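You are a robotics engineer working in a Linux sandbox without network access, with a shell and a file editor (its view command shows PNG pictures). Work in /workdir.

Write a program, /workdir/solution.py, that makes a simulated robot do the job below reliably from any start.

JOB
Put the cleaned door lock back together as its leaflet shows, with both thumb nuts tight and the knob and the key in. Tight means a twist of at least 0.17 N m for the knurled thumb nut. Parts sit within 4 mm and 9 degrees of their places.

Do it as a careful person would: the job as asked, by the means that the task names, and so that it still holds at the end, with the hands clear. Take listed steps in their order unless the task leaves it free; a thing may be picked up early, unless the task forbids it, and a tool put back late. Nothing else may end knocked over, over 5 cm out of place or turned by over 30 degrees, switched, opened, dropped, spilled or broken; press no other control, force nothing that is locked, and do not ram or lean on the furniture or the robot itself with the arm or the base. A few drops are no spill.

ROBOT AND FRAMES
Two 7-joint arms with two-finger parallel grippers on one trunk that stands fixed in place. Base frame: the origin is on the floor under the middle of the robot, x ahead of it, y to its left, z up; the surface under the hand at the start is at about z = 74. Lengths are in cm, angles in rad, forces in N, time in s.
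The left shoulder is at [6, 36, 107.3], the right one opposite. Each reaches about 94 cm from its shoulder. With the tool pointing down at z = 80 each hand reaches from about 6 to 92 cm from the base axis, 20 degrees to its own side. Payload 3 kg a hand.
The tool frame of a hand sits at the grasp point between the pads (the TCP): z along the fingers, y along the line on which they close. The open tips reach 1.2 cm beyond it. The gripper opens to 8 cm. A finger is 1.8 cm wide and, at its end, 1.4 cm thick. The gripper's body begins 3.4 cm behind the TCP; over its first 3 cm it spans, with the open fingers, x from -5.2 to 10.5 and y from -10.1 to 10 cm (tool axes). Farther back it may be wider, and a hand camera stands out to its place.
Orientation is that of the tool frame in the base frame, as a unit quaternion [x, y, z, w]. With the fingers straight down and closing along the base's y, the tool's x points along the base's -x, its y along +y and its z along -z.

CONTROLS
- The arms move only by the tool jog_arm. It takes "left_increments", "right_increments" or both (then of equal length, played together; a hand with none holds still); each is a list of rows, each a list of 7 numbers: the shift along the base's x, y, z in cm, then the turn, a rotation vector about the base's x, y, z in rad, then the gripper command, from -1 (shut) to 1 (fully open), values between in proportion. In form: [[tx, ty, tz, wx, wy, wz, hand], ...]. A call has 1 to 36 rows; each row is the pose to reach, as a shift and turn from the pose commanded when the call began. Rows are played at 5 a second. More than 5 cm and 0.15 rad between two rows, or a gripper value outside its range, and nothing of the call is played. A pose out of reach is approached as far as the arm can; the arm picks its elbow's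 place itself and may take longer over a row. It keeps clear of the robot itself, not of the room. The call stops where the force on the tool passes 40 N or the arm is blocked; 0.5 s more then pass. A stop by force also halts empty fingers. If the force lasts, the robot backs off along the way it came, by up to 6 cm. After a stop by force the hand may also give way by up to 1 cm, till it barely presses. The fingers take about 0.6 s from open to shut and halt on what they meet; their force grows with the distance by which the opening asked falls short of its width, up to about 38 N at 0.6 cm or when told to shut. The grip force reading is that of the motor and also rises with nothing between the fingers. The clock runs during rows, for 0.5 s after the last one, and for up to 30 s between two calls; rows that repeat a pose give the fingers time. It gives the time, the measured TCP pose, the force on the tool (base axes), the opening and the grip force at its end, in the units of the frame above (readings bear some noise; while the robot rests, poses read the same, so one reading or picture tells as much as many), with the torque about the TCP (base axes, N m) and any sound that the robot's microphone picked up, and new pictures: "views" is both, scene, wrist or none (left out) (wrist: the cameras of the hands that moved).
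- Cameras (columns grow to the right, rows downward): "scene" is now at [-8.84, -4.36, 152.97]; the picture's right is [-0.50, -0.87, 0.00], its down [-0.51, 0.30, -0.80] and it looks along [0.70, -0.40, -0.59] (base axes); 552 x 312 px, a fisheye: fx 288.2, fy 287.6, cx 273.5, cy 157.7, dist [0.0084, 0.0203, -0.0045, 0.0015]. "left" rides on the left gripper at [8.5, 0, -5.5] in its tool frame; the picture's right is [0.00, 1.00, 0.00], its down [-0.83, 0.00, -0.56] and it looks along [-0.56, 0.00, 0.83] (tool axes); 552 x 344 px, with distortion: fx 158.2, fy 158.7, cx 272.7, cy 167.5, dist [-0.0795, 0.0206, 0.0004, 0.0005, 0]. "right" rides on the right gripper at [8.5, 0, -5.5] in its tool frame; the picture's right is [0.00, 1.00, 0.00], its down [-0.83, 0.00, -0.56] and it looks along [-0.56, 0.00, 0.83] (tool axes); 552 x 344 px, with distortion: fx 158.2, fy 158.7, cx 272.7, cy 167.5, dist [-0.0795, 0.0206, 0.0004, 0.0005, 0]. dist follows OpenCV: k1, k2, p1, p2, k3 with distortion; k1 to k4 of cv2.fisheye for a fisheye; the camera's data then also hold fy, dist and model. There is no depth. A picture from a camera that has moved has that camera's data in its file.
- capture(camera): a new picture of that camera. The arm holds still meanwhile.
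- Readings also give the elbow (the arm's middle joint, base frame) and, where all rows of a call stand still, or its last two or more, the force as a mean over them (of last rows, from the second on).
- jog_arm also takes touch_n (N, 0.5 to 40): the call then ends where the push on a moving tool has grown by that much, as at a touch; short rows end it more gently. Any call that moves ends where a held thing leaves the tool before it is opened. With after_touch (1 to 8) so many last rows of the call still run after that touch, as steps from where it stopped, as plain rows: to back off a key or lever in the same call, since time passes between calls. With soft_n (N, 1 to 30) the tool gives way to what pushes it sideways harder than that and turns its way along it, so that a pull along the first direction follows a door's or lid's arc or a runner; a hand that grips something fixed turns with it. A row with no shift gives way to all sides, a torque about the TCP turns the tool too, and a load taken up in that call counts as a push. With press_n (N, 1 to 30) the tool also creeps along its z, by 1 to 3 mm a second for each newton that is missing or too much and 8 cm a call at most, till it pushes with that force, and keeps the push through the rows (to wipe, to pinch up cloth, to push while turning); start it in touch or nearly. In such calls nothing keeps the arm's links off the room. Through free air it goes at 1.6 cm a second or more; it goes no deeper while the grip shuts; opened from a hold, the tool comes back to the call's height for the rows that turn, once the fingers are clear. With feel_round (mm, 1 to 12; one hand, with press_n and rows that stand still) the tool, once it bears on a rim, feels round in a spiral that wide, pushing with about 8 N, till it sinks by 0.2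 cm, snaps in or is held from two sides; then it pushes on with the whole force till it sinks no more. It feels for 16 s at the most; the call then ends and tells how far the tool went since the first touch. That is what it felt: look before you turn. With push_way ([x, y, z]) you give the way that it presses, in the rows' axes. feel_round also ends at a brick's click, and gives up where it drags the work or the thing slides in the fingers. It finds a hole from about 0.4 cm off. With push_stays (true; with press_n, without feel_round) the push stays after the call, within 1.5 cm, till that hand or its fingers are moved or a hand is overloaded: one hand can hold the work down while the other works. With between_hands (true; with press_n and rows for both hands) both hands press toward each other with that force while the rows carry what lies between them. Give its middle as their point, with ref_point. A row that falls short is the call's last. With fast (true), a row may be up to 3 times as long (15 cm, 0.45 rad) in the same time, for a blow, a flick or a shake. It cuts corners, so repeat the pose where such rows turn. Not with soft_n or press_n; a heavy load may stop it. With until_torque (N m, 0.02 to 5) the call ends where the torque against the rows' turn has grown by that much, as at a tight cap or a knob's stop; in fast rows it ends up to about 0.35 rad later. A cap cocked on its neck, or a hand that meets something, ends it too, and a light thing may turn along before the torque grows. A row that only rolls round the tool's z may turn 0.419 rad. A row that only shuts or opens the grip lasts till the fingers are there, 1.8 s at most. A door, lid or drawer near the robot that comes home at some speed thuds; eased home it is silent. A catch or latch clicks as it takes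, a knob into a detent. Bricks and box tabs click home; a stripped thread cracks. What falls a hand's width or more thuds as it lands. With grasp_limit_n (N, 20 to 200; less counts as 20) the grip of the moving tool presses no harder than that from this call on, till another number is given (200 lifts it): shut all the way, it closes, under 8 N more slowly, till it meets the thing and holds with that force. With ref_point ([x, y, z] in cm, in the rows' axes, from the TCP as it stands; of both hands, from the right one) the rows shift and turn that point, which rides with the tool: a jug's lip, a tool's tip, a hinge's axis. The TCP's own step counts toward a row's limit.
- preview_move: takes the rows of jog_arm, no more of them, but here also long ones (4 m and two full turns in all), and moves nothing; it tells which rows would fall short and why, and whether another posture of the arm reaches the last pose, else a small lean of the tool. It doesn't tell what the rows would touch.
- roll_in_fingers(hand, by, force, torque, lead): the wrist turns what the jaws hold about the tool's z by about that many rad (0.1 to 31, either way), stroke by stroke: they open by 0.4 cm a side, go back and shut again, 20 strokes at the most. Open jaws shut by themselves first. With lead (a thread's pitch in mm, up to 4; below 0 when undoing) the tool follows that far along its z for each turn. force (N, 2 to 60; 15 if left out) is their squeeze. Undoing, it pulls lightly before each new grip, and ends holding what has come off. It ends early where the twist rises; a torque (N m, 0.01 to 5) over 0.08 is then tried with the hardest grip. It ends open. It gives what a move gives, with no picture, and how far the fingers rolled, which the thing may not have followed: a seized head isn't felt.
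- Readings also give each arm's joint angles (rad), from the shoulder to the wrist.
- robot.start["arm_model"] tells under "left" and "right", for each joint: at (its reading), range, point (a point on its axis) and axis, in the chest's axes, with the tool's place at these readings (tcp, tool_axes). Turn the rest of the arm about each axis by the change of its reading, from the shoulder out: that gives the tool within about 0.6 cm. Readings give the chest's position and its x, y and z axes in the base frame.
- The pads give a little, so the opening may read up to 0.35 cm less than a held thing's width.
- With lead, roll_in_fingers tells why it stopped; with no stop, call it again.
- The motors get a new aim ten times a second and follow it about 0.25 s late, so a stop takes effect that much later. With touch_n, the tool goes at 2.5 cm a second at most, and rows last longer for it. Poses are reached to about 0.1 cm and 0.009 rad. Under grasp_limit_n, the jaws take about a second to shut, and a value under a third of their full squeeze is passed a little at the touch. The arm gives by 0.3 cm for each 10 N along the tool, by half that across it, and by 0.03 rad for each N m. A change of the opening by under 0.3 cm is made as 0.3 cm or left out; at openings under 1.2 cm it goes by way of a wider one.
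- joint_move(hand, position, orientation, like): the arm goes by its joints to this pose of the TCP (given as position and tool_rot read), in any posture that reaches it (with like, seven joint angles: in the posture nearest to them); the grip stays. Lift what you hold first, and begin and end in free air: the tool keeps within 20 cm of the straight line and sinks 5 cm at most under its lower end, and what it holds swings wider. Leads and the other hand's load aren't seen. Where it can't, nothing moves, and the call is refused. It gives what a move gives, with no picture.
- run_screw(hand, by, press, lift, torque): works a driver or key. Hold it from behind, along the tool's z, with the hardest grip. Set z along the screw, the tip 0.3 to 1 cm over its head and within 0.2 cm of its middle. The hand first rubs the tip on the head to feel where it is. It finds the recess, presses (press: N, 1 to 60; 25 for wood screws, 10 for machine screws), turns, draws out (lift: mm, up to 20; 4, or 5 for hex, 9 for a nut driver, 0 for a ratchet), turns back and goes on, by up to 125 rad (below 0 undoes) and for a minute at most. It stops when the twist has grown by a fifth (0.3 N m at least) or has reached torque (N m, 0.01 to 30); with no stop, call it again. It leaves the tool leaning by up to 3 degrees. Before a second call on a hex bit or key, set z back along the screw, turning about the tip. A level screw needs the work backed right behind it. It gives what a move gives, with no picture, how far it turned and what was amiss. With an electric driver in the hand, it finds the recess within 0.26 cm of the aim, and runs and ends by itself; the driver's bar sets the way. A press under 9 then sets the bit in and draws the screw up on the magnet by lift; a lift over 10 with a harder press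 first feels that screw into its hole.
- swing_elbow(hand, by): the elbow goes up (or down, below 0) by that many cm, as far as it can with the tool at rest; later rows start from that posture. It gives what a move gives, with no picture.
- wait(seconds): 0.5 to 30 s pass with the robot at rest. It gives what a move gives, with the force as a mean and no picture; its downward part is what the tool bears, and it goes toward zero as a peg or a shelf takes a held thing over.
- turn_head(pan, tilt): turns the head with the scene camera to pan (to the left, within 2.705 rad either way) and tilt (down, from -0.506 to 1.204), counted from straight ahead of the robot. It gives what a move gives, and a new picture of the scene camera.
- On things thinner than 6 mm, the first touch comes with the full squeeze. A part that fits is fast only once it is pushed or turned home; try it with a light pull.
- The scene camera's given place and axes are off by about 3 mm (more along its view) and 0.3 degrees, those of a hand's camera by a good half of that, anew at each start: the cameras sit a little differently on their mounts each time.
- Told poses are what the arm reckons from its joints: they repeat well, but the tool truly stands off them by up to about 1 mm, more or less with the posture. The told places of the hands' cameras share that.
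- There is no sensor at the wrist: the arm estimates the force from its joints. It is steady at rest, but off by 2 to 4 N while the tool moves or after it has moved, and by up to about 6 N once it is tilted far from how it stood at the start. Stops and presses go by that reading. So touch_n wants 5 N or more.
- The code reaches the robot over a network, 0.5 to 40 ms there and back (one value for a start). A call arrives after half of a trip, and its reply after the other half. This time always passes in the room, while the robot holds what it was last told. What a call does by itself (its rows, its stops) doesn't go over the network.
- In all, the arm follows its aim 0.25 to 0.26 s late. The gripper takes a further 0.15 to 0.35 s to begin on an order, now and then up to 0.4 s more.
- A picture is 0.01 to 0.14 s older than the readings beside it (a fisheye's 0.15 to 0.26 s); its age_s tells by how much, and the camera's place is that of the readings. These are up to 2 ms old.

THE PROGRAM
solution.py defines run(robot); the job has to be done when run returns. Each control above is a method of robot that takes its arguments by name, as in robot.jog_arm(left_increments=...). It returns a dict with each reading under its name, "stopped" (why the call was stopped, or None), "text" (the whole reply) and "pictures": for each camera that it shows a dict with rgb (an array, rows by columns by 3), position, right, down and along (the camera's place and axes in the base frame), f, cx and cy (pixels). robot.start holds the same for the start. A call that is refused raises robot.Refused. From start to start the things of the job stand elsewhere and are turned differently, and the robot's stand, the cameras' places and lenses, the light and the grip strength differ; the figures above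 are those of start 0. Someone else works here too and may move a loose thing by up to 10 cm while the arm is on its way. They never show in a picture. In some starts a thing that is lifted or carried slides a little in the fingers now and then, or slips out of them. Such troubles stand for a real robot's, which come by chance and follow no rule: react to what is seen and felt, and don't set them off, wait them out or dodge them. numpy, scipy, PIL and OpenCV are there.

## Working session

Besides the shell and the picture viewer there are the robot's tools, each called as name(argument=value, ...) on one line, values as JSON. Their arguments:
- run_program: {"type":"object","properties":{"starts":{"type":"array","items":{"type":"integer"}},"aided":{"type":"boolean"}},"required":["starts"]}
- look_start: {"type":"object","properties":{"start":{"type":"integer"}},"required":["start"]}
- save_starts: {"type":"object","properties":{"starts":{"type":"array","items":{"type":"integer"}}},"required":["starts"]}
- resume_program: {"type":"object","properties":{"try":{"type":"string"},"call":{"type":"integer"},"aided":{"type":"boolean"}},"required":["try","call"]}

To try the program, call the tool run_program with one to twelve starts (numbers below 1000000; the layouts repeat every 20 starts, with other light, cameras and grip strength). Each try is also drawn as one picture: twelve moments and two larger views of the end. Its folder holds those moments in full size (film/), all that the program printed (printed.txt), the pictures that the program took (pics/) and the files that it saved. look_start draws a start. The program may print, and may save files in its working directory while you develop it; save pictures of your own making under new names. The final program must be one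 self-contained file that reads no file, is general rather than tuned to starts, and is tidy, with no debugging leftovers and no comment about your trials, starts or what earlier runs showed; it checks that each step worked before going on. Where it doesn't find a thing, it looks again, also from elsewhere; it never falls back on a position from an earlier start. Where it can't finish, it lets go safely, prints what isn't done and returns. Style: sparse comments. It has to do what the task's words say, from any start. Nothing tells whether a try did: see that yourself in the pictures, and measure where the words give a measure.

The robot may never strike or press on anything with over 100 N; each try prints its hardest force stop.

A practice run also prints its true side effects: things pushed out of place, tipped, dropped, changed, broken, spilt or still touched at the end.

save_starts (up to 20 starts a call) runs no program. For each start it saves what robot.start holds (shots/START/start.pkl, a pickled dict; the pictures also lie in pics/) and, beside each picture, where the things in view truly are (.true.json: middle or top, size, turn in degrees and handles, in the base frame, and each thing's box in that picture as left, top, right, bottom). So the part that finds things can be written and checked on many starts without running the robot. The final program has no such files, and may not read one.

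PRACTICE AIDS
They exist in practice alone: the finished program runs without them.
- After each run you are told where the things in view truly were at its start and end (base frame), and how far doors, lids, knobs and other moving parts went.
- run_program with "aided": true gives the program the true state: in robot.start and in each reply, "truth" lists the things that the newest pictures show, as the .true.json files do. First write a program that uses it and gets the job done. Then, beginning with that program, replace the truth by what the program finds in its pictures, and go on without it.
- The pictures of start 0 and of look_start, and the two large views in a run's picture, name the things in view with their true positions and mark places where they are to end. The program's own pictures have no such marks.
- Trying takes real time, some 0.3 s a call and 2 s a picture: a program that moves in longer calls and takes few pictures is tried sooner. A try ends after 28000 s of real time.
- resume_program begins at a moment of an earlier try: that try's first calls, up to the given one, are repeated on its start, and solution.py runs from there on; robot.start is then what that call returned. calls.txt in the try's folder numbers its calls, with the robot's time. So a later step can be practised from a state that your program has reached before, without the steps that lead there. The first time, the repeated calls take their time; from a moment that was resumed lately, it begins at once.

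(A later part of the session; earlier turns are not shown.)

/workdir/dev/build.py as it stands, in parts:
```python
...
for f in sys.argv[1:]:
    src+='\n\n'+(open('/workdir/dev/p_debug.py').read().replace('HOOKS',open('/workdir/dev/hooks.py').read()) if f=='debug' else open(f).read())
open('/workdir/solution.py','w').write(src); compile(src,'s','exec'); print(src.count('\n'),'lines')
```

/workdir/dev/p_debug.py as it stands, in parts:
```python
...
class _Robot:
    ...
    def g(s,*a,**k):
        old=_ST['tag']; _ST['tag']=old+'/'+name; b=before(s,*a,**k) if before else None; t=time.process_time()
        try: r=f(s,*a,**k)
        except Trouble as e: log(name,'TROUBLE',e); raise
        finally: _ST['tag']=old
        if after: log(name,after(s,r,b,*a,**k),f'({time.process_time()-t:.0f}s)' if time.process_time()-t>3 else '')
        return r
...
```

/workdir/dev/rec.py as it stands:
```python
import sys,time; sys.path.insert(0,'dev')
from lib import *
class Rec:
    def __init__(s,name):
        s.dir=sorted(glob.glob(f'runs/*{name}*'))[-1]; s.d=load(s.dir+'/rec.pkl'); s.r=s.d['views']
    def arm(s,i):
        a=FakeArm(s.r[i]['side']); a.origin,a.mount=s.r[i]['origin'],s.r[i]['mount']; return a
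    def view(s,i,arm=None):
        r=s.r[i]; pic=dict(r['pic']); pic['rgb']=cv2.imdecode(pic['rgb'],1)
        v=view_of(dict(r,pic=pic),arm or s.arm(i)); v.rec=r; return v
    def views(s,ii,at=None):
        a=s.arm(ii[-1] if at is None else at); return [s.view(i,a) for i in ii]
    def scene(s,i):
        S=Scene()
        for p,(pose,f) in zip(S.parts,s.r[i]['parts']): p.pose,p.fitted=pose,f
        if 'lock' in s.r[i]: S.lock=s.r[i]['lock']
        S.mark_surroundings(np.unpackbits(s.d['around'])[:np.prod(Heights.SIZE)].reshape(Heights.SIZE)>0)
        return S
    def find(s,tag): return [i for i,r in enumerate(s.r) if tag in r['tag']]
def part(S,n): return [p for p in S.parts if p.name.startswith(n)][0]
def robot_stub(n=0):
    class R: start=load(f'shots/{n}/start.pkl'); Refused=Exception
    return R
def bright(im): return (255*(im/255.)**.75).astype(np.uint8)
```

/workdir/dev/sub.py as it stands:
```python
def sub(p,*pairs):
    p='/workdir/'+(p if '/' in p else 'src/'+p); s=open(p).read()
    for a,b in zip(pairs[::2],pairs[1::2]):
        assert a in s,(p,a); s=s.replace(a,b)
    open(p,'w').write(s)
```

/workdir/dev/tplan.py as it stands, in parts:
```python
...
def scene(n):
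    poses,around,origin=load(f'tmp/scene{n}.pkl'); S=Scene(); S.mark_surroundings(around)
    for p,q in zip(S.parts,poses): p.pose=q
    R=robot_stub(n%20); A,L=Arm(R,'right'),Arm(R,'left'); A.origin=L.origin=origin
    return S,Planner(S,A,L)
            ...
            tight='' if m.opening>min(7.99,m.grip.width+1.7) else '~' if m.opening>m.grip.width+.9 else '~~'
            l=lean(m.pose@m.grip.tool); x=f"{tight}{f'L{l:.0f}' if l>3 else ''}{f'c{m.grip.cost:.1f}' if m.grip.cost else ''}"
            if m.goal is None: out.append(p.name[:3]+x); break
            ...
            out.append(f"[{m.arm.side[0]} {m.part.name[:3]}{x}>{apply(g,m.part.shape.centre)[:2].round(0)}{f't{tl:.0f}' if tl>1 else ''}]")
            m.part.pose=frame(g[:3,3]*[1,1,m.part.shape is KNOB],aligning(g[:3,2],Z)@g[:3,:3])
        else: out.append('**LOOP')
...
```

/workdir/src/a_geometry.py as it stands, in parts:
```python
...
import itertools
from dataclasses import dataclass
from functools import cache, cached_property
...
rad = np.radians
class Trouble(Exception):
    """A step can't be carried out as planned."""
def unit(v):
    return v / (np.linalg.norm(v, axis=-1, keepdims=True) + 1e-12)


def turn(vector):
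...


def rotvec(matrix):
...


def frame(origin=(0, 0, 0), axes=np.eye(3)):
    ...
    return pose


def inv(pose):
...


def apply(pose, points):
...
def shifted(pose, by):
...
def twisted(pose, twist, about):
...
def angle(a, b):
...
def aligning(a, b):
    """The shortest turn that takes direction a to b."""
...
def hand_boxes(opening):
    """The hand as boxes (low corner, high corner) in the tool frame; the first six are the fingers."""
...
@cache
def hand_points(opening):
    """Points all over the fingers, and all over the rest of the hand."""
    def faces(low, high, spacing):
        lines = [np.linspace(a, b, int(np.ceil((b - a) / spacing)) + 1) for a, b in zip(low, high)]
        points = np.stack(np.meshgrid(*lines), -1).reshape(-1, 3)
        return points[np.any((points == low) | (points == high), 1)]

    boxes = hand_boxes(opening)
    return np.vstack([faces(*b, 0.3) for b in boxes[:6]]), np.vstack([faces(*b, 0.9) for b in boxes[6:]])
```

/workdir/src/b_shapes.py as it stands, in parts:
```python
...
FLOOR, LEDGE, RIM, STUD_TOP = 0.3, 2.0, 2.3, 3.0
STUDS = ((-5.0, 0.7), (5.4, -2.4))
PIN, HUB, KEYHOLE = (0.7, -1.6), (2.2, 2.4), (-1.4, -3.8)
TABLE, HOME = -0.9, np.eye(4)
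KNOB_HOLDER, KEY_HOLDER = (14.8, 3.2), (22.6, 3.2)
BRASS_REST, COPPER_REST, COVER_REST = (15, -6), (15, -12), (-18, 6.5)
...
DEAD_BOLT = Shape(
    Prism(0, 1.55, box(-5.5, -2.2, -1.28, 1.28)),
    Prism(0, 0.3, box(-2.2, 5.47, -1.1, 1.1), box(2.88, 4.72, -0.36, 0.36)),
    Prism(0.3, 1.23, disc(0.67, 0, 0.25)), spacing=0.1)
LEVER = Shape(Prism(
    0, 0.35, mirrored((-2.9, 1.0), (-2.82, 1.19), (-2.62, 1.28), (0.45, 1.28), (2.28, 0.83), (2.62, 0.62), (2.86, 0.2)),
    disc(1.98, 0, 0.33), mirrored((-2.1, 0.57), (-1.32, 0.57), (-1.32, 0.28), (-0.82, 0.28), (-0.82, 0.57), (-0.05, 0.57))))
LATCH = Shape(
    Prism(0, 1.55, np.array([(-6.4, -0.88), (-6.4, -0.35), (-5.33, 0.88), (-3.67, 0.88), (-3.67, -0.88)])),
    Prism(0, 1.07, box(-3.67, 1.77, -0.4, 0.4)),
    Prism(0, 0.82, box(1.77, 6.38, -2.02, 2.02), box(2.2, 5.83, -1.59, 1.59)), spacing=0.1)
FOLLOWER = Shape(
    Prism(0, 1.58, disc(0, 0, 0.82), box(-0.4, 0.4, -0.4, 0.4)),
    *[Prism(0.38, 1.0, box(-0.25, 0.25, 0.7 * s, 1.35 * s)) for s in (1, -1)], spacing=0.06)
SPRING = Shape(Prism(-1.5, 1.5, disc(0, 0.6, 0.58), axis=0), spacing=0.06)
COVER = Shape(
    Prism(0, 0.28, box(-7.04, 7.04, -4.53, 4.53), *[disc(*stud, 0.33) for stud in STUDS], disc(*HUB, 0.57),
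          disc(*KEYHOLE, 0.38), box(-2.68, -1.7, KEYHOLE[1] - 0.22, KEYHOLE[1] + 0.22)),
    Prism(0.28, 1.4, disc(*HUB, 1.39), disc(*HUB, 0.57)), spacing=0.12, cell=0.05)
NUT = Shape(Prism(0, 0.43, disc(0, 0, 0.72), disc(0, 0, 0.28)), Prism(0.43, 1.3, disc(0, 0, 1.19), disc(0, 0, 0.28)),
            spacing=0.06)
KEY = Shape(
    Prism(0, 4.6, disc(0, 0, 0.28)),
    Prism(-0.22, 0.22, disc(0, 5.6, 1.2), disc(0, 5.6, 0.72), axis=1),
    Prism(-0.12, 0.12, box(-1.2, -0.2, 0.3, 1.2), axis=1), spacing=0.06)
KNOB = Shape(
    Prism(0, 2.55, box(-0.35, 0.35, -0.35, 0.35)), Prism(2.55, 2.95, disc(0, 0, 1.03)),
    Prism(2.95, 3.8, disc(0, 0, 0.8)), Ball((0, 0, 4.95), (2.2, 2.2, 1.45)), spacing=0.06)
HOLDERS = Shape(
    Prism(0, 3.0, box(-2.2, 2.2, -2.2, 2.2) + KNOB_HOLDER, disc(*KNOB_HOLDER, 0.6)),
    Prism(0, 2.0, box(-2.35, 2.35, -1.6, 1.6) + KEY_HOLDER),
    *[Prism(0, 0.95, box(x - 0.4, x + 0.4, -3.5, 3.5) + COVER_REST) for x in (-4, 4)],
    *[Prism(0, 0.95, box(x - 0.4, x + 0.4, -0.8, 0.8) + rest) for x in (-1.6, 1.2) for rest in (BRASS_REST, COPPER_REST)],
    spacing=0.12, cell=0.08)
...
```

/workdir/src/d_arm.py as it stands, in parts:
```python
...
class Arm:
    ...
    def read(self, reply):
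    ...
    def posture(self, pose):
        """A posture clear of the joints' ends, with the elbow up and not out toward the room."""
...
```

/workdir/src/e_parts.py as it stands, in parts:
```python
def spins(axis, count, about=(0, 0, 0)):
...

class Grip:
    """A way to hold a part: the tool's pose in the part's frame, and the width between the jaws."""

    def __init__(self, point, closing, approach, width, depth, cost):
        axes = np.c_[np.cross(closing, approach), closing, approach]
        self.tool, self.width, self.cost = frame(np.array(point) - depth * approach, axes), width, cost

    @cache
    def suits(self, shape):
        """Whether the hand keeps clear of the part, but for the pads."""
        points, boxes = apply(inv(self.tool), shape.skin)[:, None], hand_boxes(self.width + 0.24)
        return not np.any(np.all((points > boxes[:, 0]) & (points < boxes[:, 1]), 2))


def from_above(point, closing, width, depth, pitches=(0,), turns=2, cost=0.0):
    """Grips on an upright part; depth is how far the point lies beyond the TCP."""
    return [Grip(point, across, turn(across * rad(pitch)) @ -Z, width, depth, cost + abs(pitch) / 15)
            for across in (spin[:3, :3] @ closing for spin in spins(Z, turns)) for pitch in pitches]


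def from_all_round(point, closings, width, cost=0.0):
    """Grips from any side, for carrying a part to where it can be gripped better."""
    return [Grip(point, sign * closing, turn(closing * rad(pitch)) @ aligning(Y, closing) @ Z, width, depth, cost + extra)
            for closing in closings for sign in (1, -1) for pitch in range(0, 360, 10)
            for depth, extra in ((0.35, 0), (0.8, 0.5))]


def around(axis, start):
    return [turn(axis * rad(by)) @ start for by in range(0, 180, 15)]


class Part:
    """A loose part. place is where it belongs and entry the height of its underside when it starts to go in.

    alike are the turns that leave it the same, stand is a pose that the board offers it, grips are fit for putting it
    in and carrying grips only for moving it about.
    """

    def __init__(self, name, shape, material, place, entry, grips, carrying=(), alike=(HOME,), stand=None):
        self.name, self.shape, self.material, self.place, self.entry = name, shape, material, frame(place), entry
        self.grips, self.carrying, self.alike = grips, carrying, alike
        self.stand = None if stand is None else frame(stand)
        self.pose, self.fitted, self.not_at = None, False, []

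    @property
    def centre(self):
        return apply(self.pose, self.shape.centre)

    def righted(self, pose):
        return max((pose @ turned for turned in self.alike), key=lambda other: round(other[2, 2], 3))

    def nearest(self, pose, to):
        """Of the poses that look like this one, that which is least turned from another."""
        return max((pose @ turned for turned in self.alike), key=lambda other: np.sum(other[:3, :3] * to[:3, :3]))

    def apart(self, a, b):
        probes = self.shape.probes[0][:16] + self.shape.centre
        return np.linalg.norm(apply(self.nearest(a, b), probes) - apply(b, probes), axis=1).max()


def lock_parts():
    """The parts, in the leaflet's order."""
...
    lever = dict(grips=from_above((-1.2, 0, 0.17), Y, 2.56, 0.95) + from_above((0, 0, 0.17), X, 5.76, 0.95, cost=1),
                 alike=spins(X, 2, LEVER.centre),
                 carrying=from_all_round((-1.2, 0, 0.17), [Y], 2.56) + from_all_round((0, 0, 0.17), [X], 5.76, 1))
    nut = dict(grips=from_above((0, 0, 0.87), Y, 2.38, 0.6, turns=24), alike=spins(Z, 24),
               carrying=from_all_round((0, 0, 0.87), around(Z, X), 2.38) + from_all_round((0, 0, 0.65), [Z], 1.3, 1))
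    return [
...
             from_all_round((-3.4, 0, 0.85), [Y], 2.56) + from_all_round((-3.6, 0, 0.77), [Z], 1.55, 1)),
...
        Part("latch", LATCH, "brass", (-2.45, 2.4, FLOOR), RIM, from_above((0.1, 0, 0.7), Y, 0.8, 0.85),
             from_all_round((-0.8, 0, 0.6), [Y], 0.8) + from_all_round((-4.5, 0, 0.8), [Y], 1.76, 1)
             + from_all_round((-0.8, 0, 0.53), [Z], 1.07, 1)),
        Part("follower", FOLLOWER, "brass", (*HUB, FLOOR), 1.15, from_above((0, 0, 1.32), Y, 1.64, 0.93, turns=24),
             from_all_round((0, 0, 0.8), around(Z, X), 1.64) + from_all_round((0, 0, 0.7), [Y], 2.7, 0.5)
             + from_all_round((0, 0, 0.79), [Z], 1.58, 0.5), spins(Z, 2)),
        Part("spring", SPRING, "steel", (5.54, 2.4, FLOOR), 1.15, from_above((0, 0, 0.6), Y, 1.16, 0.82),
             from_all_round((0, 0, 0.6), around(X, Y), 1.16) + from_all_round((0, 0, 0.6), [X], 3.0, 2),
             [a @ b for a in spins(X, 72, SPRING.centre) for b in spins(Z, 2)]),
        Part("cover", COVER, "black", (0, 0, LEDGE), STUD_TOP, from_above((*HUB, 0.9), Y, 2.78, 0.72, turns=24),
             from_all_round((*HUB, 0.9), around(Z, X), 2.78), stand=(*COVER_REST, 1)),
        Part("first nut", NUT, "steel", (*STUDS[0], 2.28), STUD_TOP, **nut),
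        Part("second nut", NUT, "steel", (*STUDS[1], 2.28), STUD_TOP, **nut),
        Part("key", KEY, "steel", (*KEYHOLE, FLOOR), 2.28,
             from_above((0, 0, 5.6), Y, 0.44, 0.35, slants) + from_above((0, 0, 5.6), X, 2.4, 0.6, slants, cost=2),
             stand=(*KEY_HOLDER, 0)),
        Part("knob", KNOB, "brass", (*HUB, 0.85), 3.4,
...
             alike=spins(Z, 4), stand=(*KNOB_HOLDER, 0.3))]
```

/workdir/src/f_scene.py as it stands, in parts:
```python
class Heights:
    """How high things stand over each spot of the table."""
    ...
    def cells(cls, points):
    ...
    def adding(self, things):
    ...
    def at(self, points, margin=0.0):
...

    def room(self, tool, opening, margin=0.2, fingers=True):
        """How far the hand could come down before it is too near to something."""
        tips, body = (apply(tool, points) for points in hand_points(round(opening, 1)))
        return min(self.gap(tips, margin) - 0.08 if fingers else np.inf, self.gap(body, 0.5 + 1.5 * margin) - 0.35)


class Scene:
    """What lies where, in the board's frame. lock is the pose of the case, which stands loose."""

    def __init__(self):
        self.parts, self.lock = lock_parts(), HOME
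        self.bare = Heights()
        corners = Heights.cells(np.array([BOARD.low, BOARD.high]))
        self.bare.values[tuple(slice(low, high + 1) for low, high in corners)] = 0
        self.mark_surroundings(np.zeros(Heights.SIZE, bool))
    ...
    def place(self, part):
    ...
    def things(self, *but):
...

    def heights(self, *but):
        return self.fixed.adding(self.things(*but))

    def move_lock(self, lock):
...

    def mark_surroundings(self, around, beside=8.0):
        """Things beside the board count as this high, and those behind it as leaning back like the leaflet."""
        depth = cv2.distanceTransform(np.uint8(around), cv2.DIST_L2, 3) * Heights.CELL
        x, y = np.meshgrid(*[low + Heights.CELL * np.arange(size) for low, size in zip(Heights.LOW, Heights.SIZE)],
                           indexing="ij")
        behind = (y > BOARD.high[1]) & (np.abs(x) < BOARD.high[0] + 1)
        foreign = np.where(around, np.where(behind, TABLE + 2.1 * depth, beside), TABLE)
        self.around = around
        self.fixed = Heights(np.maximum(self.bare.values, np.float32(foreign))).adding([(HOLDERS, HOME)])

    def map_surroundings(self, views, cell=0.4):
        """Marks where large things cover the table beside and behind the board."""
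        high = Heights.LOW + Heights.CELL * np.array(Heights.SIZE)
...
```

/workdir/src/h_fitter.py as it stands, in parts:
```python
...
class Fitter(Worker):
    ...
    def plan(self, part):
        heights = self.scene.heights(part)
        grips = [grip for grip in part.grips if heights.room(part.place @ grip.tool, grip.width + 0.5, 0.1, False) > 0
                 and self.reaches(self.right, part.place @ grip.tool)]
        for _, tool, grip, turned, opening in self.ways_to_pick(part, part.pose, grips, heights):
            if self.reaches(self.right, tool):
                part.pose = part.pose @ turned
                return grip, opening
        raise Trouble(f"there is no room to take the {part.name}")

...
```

```bash
cd /workdir && python - <<'EOF'
import sys; sys.path.insert(0,'/workdir/dev')
from sub import sub
s=open('src/a_geometry.py').read()
s=s[:s.index("@cache\ndef hand_points")]+'''@cache
def hand_points():
    """Points over the shut hand's tips, the rest of its fingers, and its body."""
    def faces(low, high, spacing):
        lines = [np.linspace(a, b, int(np.ceil((b - a) / spacing)) + 1) for a, b in zip(low, high)]
        points = np.stack(np.meshgrid(*lines), -1).reshape(-1, 3)
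        return points[np.any(points == high, 1) | np.any(points[:, :2] == low[:2], 1)]

    boxes = hand_boxes(1e-6)
    return (np.vstack([faces(*b, 0.36) for b in boxes[[0, 3]]]), np.vstack([faces(*b, 0.55) for b in boxes[[1, 2, 4, 5]]]),
            np.vstack([faces(*b, 1.0 + 0.1 * (b[1, 2] - b[0, 2] > 3) * (b[1, 2] - b[0, 2])) for b in boxes[6:]]))
'''
open('src/a_geometry.py','w').write(s)
s=open('src/f_scene.py').read()
a=s.index("    def room(self, tool"); b=s.index("class Scene:")
s=s[:a]+'''    def room(self, tools, openings, margin=0.2, fingers=True):
        """How far the hand could come down before it is too near to something; for one pose or for many."""
        many, half = np.reshape(tools, (-1, 4, 4)), np.reshape(openings, (-1, 1, 1)) / 2 + np.zeros((1, 1, 1))
        half, room = np.broadcast_to(half, (len(many), 1, 1)), np.full(len(many), np.inf)
        for index, points in list(enumerate(hand_points()))[0 if fingers else 2:]:
            todo = (room > -0.5) | (len(many) == 1)
            spread, wide, clear = (0, 0.25 + 2 * margin, 0.15 + margin) if index == 2 else (1, margin, 0.05)
            local = points + spread * half[todo] * np.sign(points) * Y
            placed = local @ many[todo, :3, :3].transpose(0, 2, 1) + many[todo, None, :3, 3]
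            room[todo] = np.minimum(room[todo], (placed[..., 2] - self.at(placed, wide)).min(1) - clear)
        return room if np.ndim(tools) == 3 else room[0]


'''+s[b:]
s=s.replace(" / 2 + np.zeros((1, 1, 1))\n"," / 2\n")
open('src/f_scene.py','w').write(s)
sub('f_scene.py','''    def heights(self, *but):
        return self.fixed.adding(self.things(*but))
''','''    def heights(self, *but, hopeful=False):
        return (self.low_sided if hopeful else self.fixed).adding(self.things(*but))
''','''    def mark_surroundings(self, around, beside=8.0):
        """Things beside the board count as this high, and those behind it as leaning back like the leaflet."""
''','''    def mark_surroundings(self, around):
        """Things behind the board count as leaning back like the leaflet; those beside it as high or, in hope, as low."""
''','''        foreign = np.where(around, np.where(behind, TABLE + 2.1 * depth, beside), TABLE)
        self.around = around
        self.fixed = Heights(np.maximum(self.bare.values, np.float32(foreign))).adding([(HOLDERS, HOME)])
''','''        self.around = around
        self.fixed, self.low_sided = (
            Heights(np.float32(np.where(around, np.where(behind, TABLE + 2.1 * depth, beside), self.bare.values)))
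            .adding([(HOLDERS, HOME)]) for beside in (7.5, 2.0))
''')
s=open('src/e_parts.py').read()
a=s.index("class Grip:"); b=s.index("class Part:")
s=s[:a]+'''class Grip:
    """A way to hold a part: the tool's pose in the part's frame, and the width between the jaws.

    depth is how far the point lies beyond the TCP; askew is a twist of the tool that shutting the jaws takes out.
    """

    def __init__(self, point, closing, approach, width, depth, cost, aside=0.0, askew=None):
        (a, b, c), (d, e, f) = closing, approach
        across = np.array([b * f - c * e, c * d - a * f, a * e - b * d])
        self.holding = frame(point - depth * approach + aside * across, np.array([across, closing, approach]).T)
        self.tool = self.holding if askew is None else self.holding @ twisted(HOME, askew, depth * Z - aside * X)
        self.width, self.cost = width, cost

    def suits(self, shape, opening):
        """Whether the hand keeps clear of the part, both open and, but for the pads, shut."""
        for tool, width in ((self.tool, opening - 0.25), (self.holding, self.width + 0.24)):
            points, boxes = apply(inv(tool), shape.skin)[:, None], hand_boxes(width)
            if np.any(np.all((points > boxes[:, 0]) & (points < boxes[:, 1]), 2)):
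                return False
        return True


def from_above(point, closing, width, depth, pitches=(0,), turns=2, cost=0.0):
    return [Grip(np.array(point), across, turn(across * rad(pitch)) @ -Z, width, depth, cost + abs(pitch) / 15)
            for across in (spin[:3, :3] @ closing for spin in spins(Z, turns)) for pitch in pitches]


def pinches(points, closings, width, cost=0.0):
    return [(np.array(point, float), closing, width, cost) for point in points for closing in closings]


def around(axis, start):
    return [turn(axis * rad(by)) @ start for by in range(0, 180, 10)]


'''+s[b:]
a=s.index('    """A loose part. place'); b=s.index("    @property\n    def centre")
s=s[:a]+'''    """A loose part. place is where it belongs and entry the height of its underside when it starts to go in.

    grips are fit for putting it in, and holds are lines through it at whose ends it may be pinched to move it about.
    alike are the turns that leave it the same, and stand is a pose that the board offers it.
    """

    def __init__(self, name, shape, material, place, entry, grips, holds=(), alike=(HOME,), stand=None):
        self.name, self.shape, self.material, self.place, self.entry = name, shape, material, frame(place), entry
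        self.grips, self.holds, self.alike = grips, holds, alike
        self.stand = None if stand is None else frame(stand)
        self.pose, self.fitted, self.not_at = None, False, []

    @cached_property
    def carrying(self):
        """Many grips from all sides, some shallow, off the middle or askew."""
        rng, grips = np.random.default_rng(0), []
        for _ in range(12000):
            point, closing, width, cost = self.holds[rng.integers(len(self.holds))]
            closing, depth = rng.choice([-1, 1]) * closing, rng.uniform(0.3, 1.05)
            aside, roll, yaw = rng.uniform(-1, 1, 3) * (rng.random(3) < 0.5) * [0.6, 0.4, 0.25]
            approach = turn(closing * rng.uniform(0, 2 * np.pi)) @ unit(np.cross(closing, [0.6, 0.1, 0.8]))
            cost += 2 * max(0, depth - 0.6) + 6 * max(0, depth - 0.9) + 2 * abs(aside) + 4 * abs(roll) + 5 * abs(yaw)
            grips.append(Grip(point, closing, approach, width, depth, cost, aside, np.array([0, 0, 0, roll, 0, yaw])))
        return grips

'''+s[b:]
s=s[:s.index("def lock_parts():")]+'''def lock_parts():
    """The parts, in the leaflet's order."""
    slants = (0, 12, -12, 24, -24, 36, -36, 48, -48, 60, -60)
    lever = dict(grips=[grip for depth, cost in ((0.95, 0), (1.08, 0.7)) for grip in
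                        from_above((-1.2, 0, 0.17), Y, 2.56, depth, cost=cost)
                        + from_above((0, 0, 0.17), X, 5.76, depth, cost=cost + 1)],
                 holds=pinches([(-2, 0, 0.22), (-1.2, 0, 0.22), (-0.2, 0, 0.22), (-1.2, 0, 0.13)], [Y], 2.56)
                 + pinches([(0, 0, 0.22), (0, 0, 0.13)], [X], 5.76, 0.5),
                 alike=spins(X, 2, LEVER.centre))
    nut = dict(grips=from_above((0, 0, 0.87), Y, 2.38, 0.6, turns=24), alike=spins(Z, 24),
               holds=pinches([(0, 0, 0.75), (0, 0, 1.0)], around(Z, X), 2.38)
               + pinches([(0, 0, 0.65), *[(*(0.5 * way[:2] * s), 0.65) for way in (X, Y) for s in (1, -1)]], [Z], 1.3, 1))
    return [
        Part("dead bolt", DEAD_BOLT, "blue", (-3.65, -1.6, FLOOR), RIM, from_above((-4.95, 0, 0.85), Y, 2.56, 0.6),
             pinches([(x, 0, z) for x in (-4.8, -3.8, -2.8) for z in (0.5, 1.1)], [Y], 2.56)
             + pinches([(-1, 0, 0.2), (0.3, 0, 0.2)], [Y], 2.2, 1)
             + pinches([(-3.85, y, 1.15) for y in (-0.7, 0, 0.7)], [X], 3.3, 1)
             + pinches([(-3.4, y, 0.77) for y in (-0.7, 0, 0.7)], [Z], 1.55, 1)),
        Part("brass lever", LEVER, "brass", (-1.28, -1.6, 0.6), 1.75, stand=(*BRASS_REST, 1), **lever),
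        Part("copper lever", LEVER, "copper", (-1.28, -1.6, 0.97), 1.75, stand=(*COPPER_REST, 1), **lever),
        Part("latch", LATCH, "brass", (-2.45, 2.4, FLOOR), RIM, from_above((0.1, 0, 0.7), Y, 0.8, 0.85),
             pinches([(x, 0, z) for x in (-2, -0.7, 0.5) for z in (0.35, 0.7)], [Y], 0.8)
             + pinches([(-4.2, 0, 0.5), (-4.2, 0, 1.1)], [Y], 1.76, 1.5) + pinches([(2.3, 0, 0.45)], [Y], 4.04, 1)
             + pinches([(4.07, y, z) for y in (-1.6, 1.6) for z in (0.3, 0.55)], [X], 4.61, 1)
             + pinches([(-0.8, 0, 0.53)], [Z], 1.07, 1)),
        Part("follower", FOLLOWER, "brass", (*HUB, FLOOR), 1.15, from_above((0, 0, 1.32), Y, 1.64, 0.93, turns=24),
             pinches([(0, 0, 0.25), (0, 0, 0.8), (0, 0, 1.32)], around(Z, X), 1.64)
             + 4 * pinches([(0, 0, 0.7)], [Y], 2.7, 0.5)
             + 2 * pinches([(x, y, 0.79) for x in (-0.35, 0.35) for y in (-0.35, 0.35)], [Z], 1.58, 0.5), spins(Z, 2)),
        Part("spring", SPRING, "steel", (5.54, 2.4, FLOOR), 1.15, from_above((0, 0, 0.6), Y, 1.16, 0.82),
             pinches([(x, 0, 0.6) for x in (-0.8, 0, 0.8)], around(X, Y), 1.16) + 20 * pinches([(0, 0, 0.6)], [X], 3.0, 1.5),
             [a @ b for a in spins(X, 72, SPRING.centre) for b in spins(Z, 2)]),
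        Part("cover", COVER, "black", (0, 0, LEDGE), STUD_TOP, from_above((*HUB, 0.9), Y, 2.78, 0.72, turns=24),
             pinches([(*HUB, 0.9)], around(Z, X), 2.78), stand=(*COVER_REST, 1)),
        Part("first nut", NUT, "steel", (*STUDS[0], 2.28), STUD_TOP, **nut),
        Part("second nut", NUT, "steel", (*STUDS[1], 2.28), STUD_TOP, **nut),
        Part("key", KEY, "steel", (*KEYHOLE, FLOOR), 2.28,
             from_above((0, 0, 5.6), Y, 0.44, 0.35, slants) + from_above((0, 0, 5.6), X, 2.4, 0.7, slants, cost=2),
             pinches([(0, 0, 5.6)], [X], 2.4) + pinches([(0, 0, 5.6)], [Y], 0.44) + pinches([(0, 0, 3.4)], around(Z, X)[::3], 0.56),
             stand=(*KEY_HOLDER, 0)),
        Part("knob", KNOB, "brass", (*HUB, 0.85), 3.4, from_above((0, 0, 4.95), Y, 4.4, 0.34, slants, turns=24),
             pinches([(0, 0, 4.95)], around(Z, X), 4.4), spins(Z, 4), (*KNOB_HOLDER, 0.3))]
'''
open('src/e_parts.py','w').write(s)
EOF
cat > src/f_t_planner.py <<'EOF'


@dataclass
class Move:
    """Take the part, which lies at pose, with this arm, grip and opening, and bring it to goal (None: into the lock)."""
    part: Part
    arm: Arm
    pose: np.ndarray
    grip: Grip
    opening: float
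    cost: float
    goal: np.ndarray = None


class Planner:
    """Chooses the next move for a part: straight in, else to where it can be gripped better, else a part in its way."""

    TIGHTNESS = ((0, 0.9, 0.5), (0.5, 0.5, 0.3), (1.8, 0.25, 0.1))

    def __init__(self, scene, right, left):
        self.scene, self.right, self.left = scene, right, left
        self.flat, self.rng = Heights(np.zeros(Heights.SIZE, np.float32)), np.random.default_rng(0)
        self.doubts = {}

    def distrust(self, move):
        """Makes moves like one that failed less welcome."""
        self.doubts.setdefault(move.part, []).append(move.pose @ move.grip.tool)

    @staticmethod
    def reaches(arm, tool):
        return arm.posture(tool) is not None and arm.posture(shifted(tool, 3 * Z)) is not None

    def picks(self, part, poses, grips, heights, arm):
        """The ways to take a part, which lies at any of the poses, the best first."""
        tools = (np.array(poses)[:, None] @ np.reshape([grip.tool for grip in grips], (-1, 4, 4))).reshape(-1, 4, 4)
        lean = np.arccos(-np.clip(tools[:, 2, 2], -1, 1))
        costs, widths = (np.tile(column, len(poses)) for column in ([g.cost for g in grips], [g.width for g in grips]))
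        costs = costs + 2 * lean
        for failed in self.doubts.get(part, ()):
            costs += 2 * np.exp(-np.sum((tools - failed) ** 2, (1, 2)))
        options = []
        for extra, slack, margin in self.TIGHTNESS:
            openings, chosen = np.clip(widths + 2 * slack, 1.3, 8), np.flatnonzero(lean < rad(55))
            options += [(costs[i] + extra, margin, i, openings[i]) for i in chosen]
        options.sort()
        for first in range(0, len(options), 300):
            cost, margins, index, opening = (np.array(column) for column in zip(*options[first:first + 300]))
            free = np.ones(len(index), bool)
            for back, margin in itertools.product((0, 1, 2.2), set(margins)):
                some = free & (margins == margin)
                free[some] = heights.room(tools[index[some]] @ frame(-back * Z), opening[some], margin) > 0
            for k in np.flatnonzero(free):
                pose, grip = poses[index[k] // len(grips)], grips[index[k] % len(grips)]
                if grip.suits(part.shape, opening[k]) and self.reaches(arm, tools[index[k]]):
                    yield Move(part, arm, pose, grip, opening[k], cost[k])

    def entries(self, part, place, heights, arm):
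        """The grips with which the part can be set in at a place; those with room for the fingers, if there are any."""
        grips = [grip for grip in part.grips if heights.room(place @ grip.tool, 0, 0.2, fingers=False) > 0
                 and self.reaches(arm, place @ grip.tool)]
        for margin, least in ((0.3, 0), (0.1, 0), (0, -0.2))[0 if len(part.grips) > 10 else 2:]:
            roomy = [grip for grip in grips if heights.room(place @ grip.tool, max(1.5, grip.width + 0.5), margin) > least]
            if roomy:
                return roomy
        return grips

    def set_downs(self, part, heights, away_from=()):
        """Upright poses on free spots of the board, the most open first."""
        def distance(blocked):
            return cv2.distanceTransform(np.uint8(~blocked), cv2.DIST_L2, 5) * Heights.CELL

        grid = np.stack(np.meshgrid(np.arange(-24, 25, 3.0), np.arange(-17, 12, 3.0), [0]), -1).reshape(-1, 3)
        free, low = (distance(blocked)[Heights.cells(grid)] for blocked in (np.abs(heights.values) > 0.1, heights.values > 4))
        merit = np.minimum(free, 5) + 0.3 * np.minimum(low, 12) - 0.03 * np.linalg.norm(grid - part.centre, axis=1)
        for point in away_from:
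            merit -= np.maximum(0, 14 - np.linalg.norm((grid - point)[:, :2], axis=1))
        poses = [frame(grid[i] - turn(Z * yaw) @ part.shape.centre * [1, 1, 0], turn(Z * yaw))
                 for i in np.argsort(-merit)[:10] for yaw in rad(self.rng.permutation(12) * 30)]
        footprints = [apply(pose, part.shape.skin) for pose in poses]
        return [pose for pose, points in zip(poses, footprints)
                if heights.at(points, 1.0).max() < 0.1 and heights.at(points).min() > -0.1]

    @staticmethod
    def laid(part, upright, tilt_left):
        """The part's pose over an upright one with so much of its present tilt left, just touching the board."""
        righted = part.righted(part.pose)
        tilt = rotvec(aligning(Z, righted[:3, 2]))
        level = turn(-tilt) @ righted[:3, :3]
        axes = upright[:3, :3] @ level.T @ turn(unit(tilt) * min(tilt_left, np.linalg.norm(tilt))) @ level
        pose = frame(apply(upright, part.shape.centre) - axes @ part.shape.centre, axes) @ inv(righted) @ part.pose
        return shifted(pose, Z * (0.05 - apply(pose, part.shape.skin)[:, 2].min()))

    def staging(self, part, heights, goals, arm):
        """A move that lays the part down at one of the goals: upright if it can, on its side if it is upside down."""
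        tilt = angle(part.righted(part.pose)[:3, 2], Z)
        levels = [(0, 0), (rad(12), 0.5), (rad(24), 1.5)] * (part.shape.high[2] < 3)
        levels += [(rad(90), 3)] * bool(tilt > rad(120)) + [(tilt, 5)] * bool(tilt > rad(30))
        best = None
        for move in itertools.islice(self.picks(part, [part.pose], part.carrying, heights, arm), 400 * bool(goals)):
            if best and move.cost > best.cost:
                break
            for tilt_left, extra in levels:
                drop = -self.flat.room(self.laid(part, HOME, tilt_left) @ move.grip.holding, move.opening)
                cost = move.cost + extra + 3 * max(drop, 0)
                if drop < 0.4 and (not best or cost < best.cost):
                    for goal in goals:
                        goal = shifted(self.laid(part, goal, tilt_left), Z * max(drop, 0))
                        tool = goal @ move.grip.holding
                        if heights.room(tool, move.opening, 0.5) > -0.01 and self.reaches(arm, tool):
                            best = replace(move, cost=cost, goal=goal)
                            break
        return best

    def stowing(self, part, heights, arm):
        """A move that stands the key or the knob in its holder."""
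        if part.shape.high[2] < 3 or np.linalg.norm(part.pose[:3, 3] - part.stand[:3, 3]) < 1:
            return None
        grips = self.entries(part, part.stand, heights, arm)
        move = next(self.picks(part, [part.pose @ turned for turned in part.alike], grips, heights, arm), None)
        return move and replace(move, goal=part.stand)

    def fetching(self, part, ignored, hopeful):
        heights = self.scene.heights(part, *ignored, hopeful=hopeful)
        grips = self.entries(part, self.scene.place(part), heights, self.right)

        def direct(pose, turns):
            return next(self.picks(part, [pose @ turned for turned in turns], grips, heights, self.right), None)

        move = direct(part.pose, part.alike)
        if not grips or move and move.cost < 3 + 3 * (part.shape.high[2] > 3):
            return move
        upright = [turned for turned in part.alike if turned[2, 2] > 0.999]
        goals = self.set_downs(part, heights)
        if part.shape.high[2] < 3:
            goals = list(itertools.islice((pose for pose in goals if direct(pose, upright)), 30))
        for arm in (self.right, self.left):
            if not move or move.cost > 6:
                other = self.stowing(part, heights, arm) or self.staging(part, heights, goals, arm)
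                move = other if other and (not move or other.cost + 1 < move.cost) else move
        return move

    def clearing(self, other, part):
        heights = self.scene.heights(other)
        goals = self.set_downs(other, heights, [part.centre, self.scene.place(part)[:3, 3]])
        moves = (self.stowing(other, heights, arm) or self.staging(other, heights, goals, arm) for arm in (self.right, self.left))
        return next(filter(None, moves), None)

    def next_move(self, part):
        near = [other for other in self.scene.loose if other is not part and other.pose is not None
                and min(np.linalg.norm(other.centre - at) for at in (part.centre, self.scene.place(part)[:3, 3]))
                < other.shape.radius + (12 if other.shape.high[2] > 3 else 6)]
        for hopeful in (False, True):
            move = self.fetching(part, [], hopeful)
            if not move and near and self.fetching(part, near, hopeful):
                blocking = near
                for other in sorted(near, key=lambda other: (other.shape is not KEY, -np.linalg.norm(other.centre - part.centre))):
                    fewer = [one for one in blocking if one is not other]
                    blocking = fewer if fewer and self.fetching(part, fewer, hopeful) else blocking
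                move = next(filter(None, (self.clearing(other, part) for other in blocking)), None)
            if move:
                return move
        raise Trouble(f"there is no room to take the {part.name}")
EOF
python - <<'EOF'
import sys; sys.path.insert(0,'/workdir/dev')
from sub import sub
sub('a_geometry.py',"import dataclass","import dataclass, replace")
sub('dev/tplan.py',"{f'c{m.grip.cost:.1f}' if m.grip.cost else ''}","{f':{m.cost:.1f}' if m.cost>.1 else ''}",
"m.part.pose=frame(g[:3,3]*[1,1,m.part.shape is KNOB],aligning(g[:3,2],Z)@g[:3,:3])","m.part.pose=g if tl>30 else frame(g[:3,3]*[1,1,m.part.shape is KNOB],aligning(g[:3,2],Z)@g[:3,:3])")
EOF
(timeout 500 python dev/tplan.py 20 21 22 23 24 25 26 27 28 29 > tmp/a.txt 2>&1 & timeout 500 python dev/tplan.py 30 31 32 33 34 36 37 38 39 > tmp/b.txt 2>&1; wait); cat tmp/a.txt tmp/b.txt
```

```text
Traceback (most recent call last):
  File "/workdir/dev/tplan.py", line 13, in <module>
    try: m=P.next_move(p)
           ~~~~~~~~~~~^^^
  File "/workdir/dev/../src/f_t_planner.py", line 153, in next_move
    move = self.fetching(part, [], hopeful)
  File "/workdir/dev/../src/f_t_planner.py", line 138, in fetching
    other = self.stowing(part, heights, arm) or self.staging(part, heights, goals, arm)
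                                                ~~~~~~~~~~~~^^^^^^^^^^^^^^^^^^^^^^^^^^^
  File "/workdir/dev/../src/f_t_planner.py", line 96, in staging
    levels = [(0, 0), (rad(12), 0.5), (rad(24), 1.5)] * (part.shape.high[2] < 3)
             ~~~~~~~~~~~~~~~~~~~~~~~~~~~~~~~~~~~~~~~~~^~~~~~~~~~~~~~~~~~~~~~~~~~
TypeError: can't multiply sequence by non-int of type 'numpy.bool'
30 dea bra:1.0 cop:1.0 lat fol~:0.5 spr cov fir sec~~:1.8 key kno 3s
Traceback (most recent call last):
  File "/workdir/dev/tplan.py", line 13, in <module>
    try: m=P.next_move(p)
           ~~~~~~~~~~~^^^
  File "/workdir/dev/../src/f_t_planner.py", line 153, in next_move
    move = self.fetching(part, [], hopeful)
  File "/workdir/dev/../src/f_t_planner.py", line 138, in fetching
    other = self.stowing(part, heights, arm) or self.staging(part, heights, goals, arm)
                                                ~~~~~~~~~~~~^^^^^^^^^^^^^^^^^^^^^^^^^^^
  File "/workdir/dev/../src/f_t_planner.py", line 96, in staging
    levels = [(0, 0), (rad(12), 0.5), (rad(24), 1.5)] * (part.shape.high[2] < 3)
             ~~~~~~~~~~~~~~~~~~~~~~~~~~~~~~~~~~~~~~~~~^~~~~~~~~~~~~~~~~~~~~~~~~~
TypeError: can't multiply sequence by non-int of type 'numpy.bool'
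```

```bash
cd /workdir && python - <<'EOF'
import sys,re; sys.path.insert(0,'/workdir/dev')
from sub import sub
sub('e_parts.py',"self.pose, self.fitted, self.not_at = None, False, []","self.pose, self.fitted, self.not_at, self.tall = None, False, [], bool(shape.high[2] > 3)")
sub('f_t_planner.py',"* (part.shape.high[2] < 3)","* (not part.tall)","if part.shape.high[2] < 3 or","if not part.tall or","(part.shape.high[2] > 3)","part.tall","if part.shape.high[2] < 3:","if not part.tall:","other.shape.high[2] > 3","other.tall")
sub('f_scene.py',"part.shape.high[2] > 3","part.tall")
EOF
(timeout 560 python dev/tplan.py 20 21 22 23 24 25 26 27 28 29 > tmp/a.txt 2>&1 & timeout 560 python dev/tplan.py 30 31 32 33 34 36 37 38 39 > tmp/b.txt 2>&1; wait); cat tmp/a.txt tmp/b.txt
```

```text
20 dea bra cop lat [r folL5:0.2>[  3. -14.]] fol spr cov fir [r secL19:0.9>[  6. -11.]] sec key kno 9s
21 dea bra cop [r latL6:1.8>[  6. -11.]t12] lat fol [r spr~L14:3.3>[  6. -11.]] spr cov [r firL22:0.8>[  6. -14.]] fir sec key kno 9s
22 [r kno>[15.  3.]] dea bra:1.0 cop lat fol [r sprL4:2.2>[  6. -14.]] spr cov fir sec key kno 6s
23 dea bra cop lat [r folL14:2.2>[  6. -11.]] fol [r kno>[15.  3.]] spr~:0.5 cov fir sec key kno 18s
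24 [r dea:1.1>[  6. -14.]] dea bra cop lat fol~:0.5 spr cov [r fir~L45:4.3>[  6. -14.]t12] fir sec key kno 8s
25 dea bra cop lat [r fol~~L31:12.2>[  6. -14.]t89] [r folL4:5.6>[  6. -14.]t89] [r folL4:5.6>[  6. -14.]t89] [r folL4:5.6>[  6. -14.]t89] [r folL4:5.6>[  6. -14.]t89] **LOOP [r kno>[15.  3.]] spr cov fir~:0.5 [r sec~~L8:3.7>[  6. -11.]] sec key kno 21s
26 dea bra cop lat fol~L18:1.1 spr~~L22:2.6 cov fir [r secL12:0.4>[  6. -14.]] sec key knoL24:2.4 14s
27 [r deaL3:1.2>[-21. -14.]] dea bra:1.0 cop:1.0 [r kno>[15.  3.]] lat fol~:0.5 spr cov [r firL25:2.2>[  6. -11.]] fir sec key kno 9s
28 dea bra cop lat [r folL21:1.0>[  6. -11.]] fol spr cov fir sec key [r knoL10:5.4>[-15.  -2.]t69] knoL46:3.2 12s
29 dea bra cop lat fol [r sprL9:1.6>[ -3. -14.]] spr cov fir sec key kno 5s
30 dea bra:1.0 cop:1.0 lat fol~:0.5 spr cov fir sec~~:1.8 key kno 4s
31 dea bra cop lat [r folL6:0.9>[ -6. -11.]] fol [r spr:1.9>[ -6. -11.]] spr cov fir [r secL22:2.8>[ -6. -11.]t12] sec key kno 9s
32 dea~~:1.8 bra:1.0 cop lat fol spr cov [r firL15:0.8>[  6. -11.]] fir [r secL10:0.4>[  6. -14.]] sec key kno 16s
33 dea bra cop lat fol [r spr~~:6.1>[-21.  -5.]] spr cov fir sec key kno 6s
34 [r kno>[15.  3.]] dea bra:1.0 cop lat fol~~:1.8 [r sprL12:2.9>[ -0. -11.]] spr cov [r fir~L24:1.7>[  3. -14.]] fir sec key kno 9s
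36 dea bra cop lat folL38:1.3 **spring FAIL [-1. 14. -0.] cov [r firL13:0.5>[  6. -14.]] fir [r secL10:0.7>[  3. -14.]] sec key kno 54s
37 dea bra cop lat fol spr cov fir [r secL37:3.0>[-12. -14.]t24] sec key kno 7s
38 [r deaL14:0.8>[-15.  -5.]] dea bra cop lat fol~~:1.8 [r spr~~L18:3.9>[  3. -14.]] spr cov fir~~:1.8 sec key kno 6s
39 dea~:0.5 bra cop lat fol spr~:0.5 cov [r firL15:0.6>[  6. -14.]] fir [r secL22:1.4>[  6. -11.]] sec key kno 23s
```

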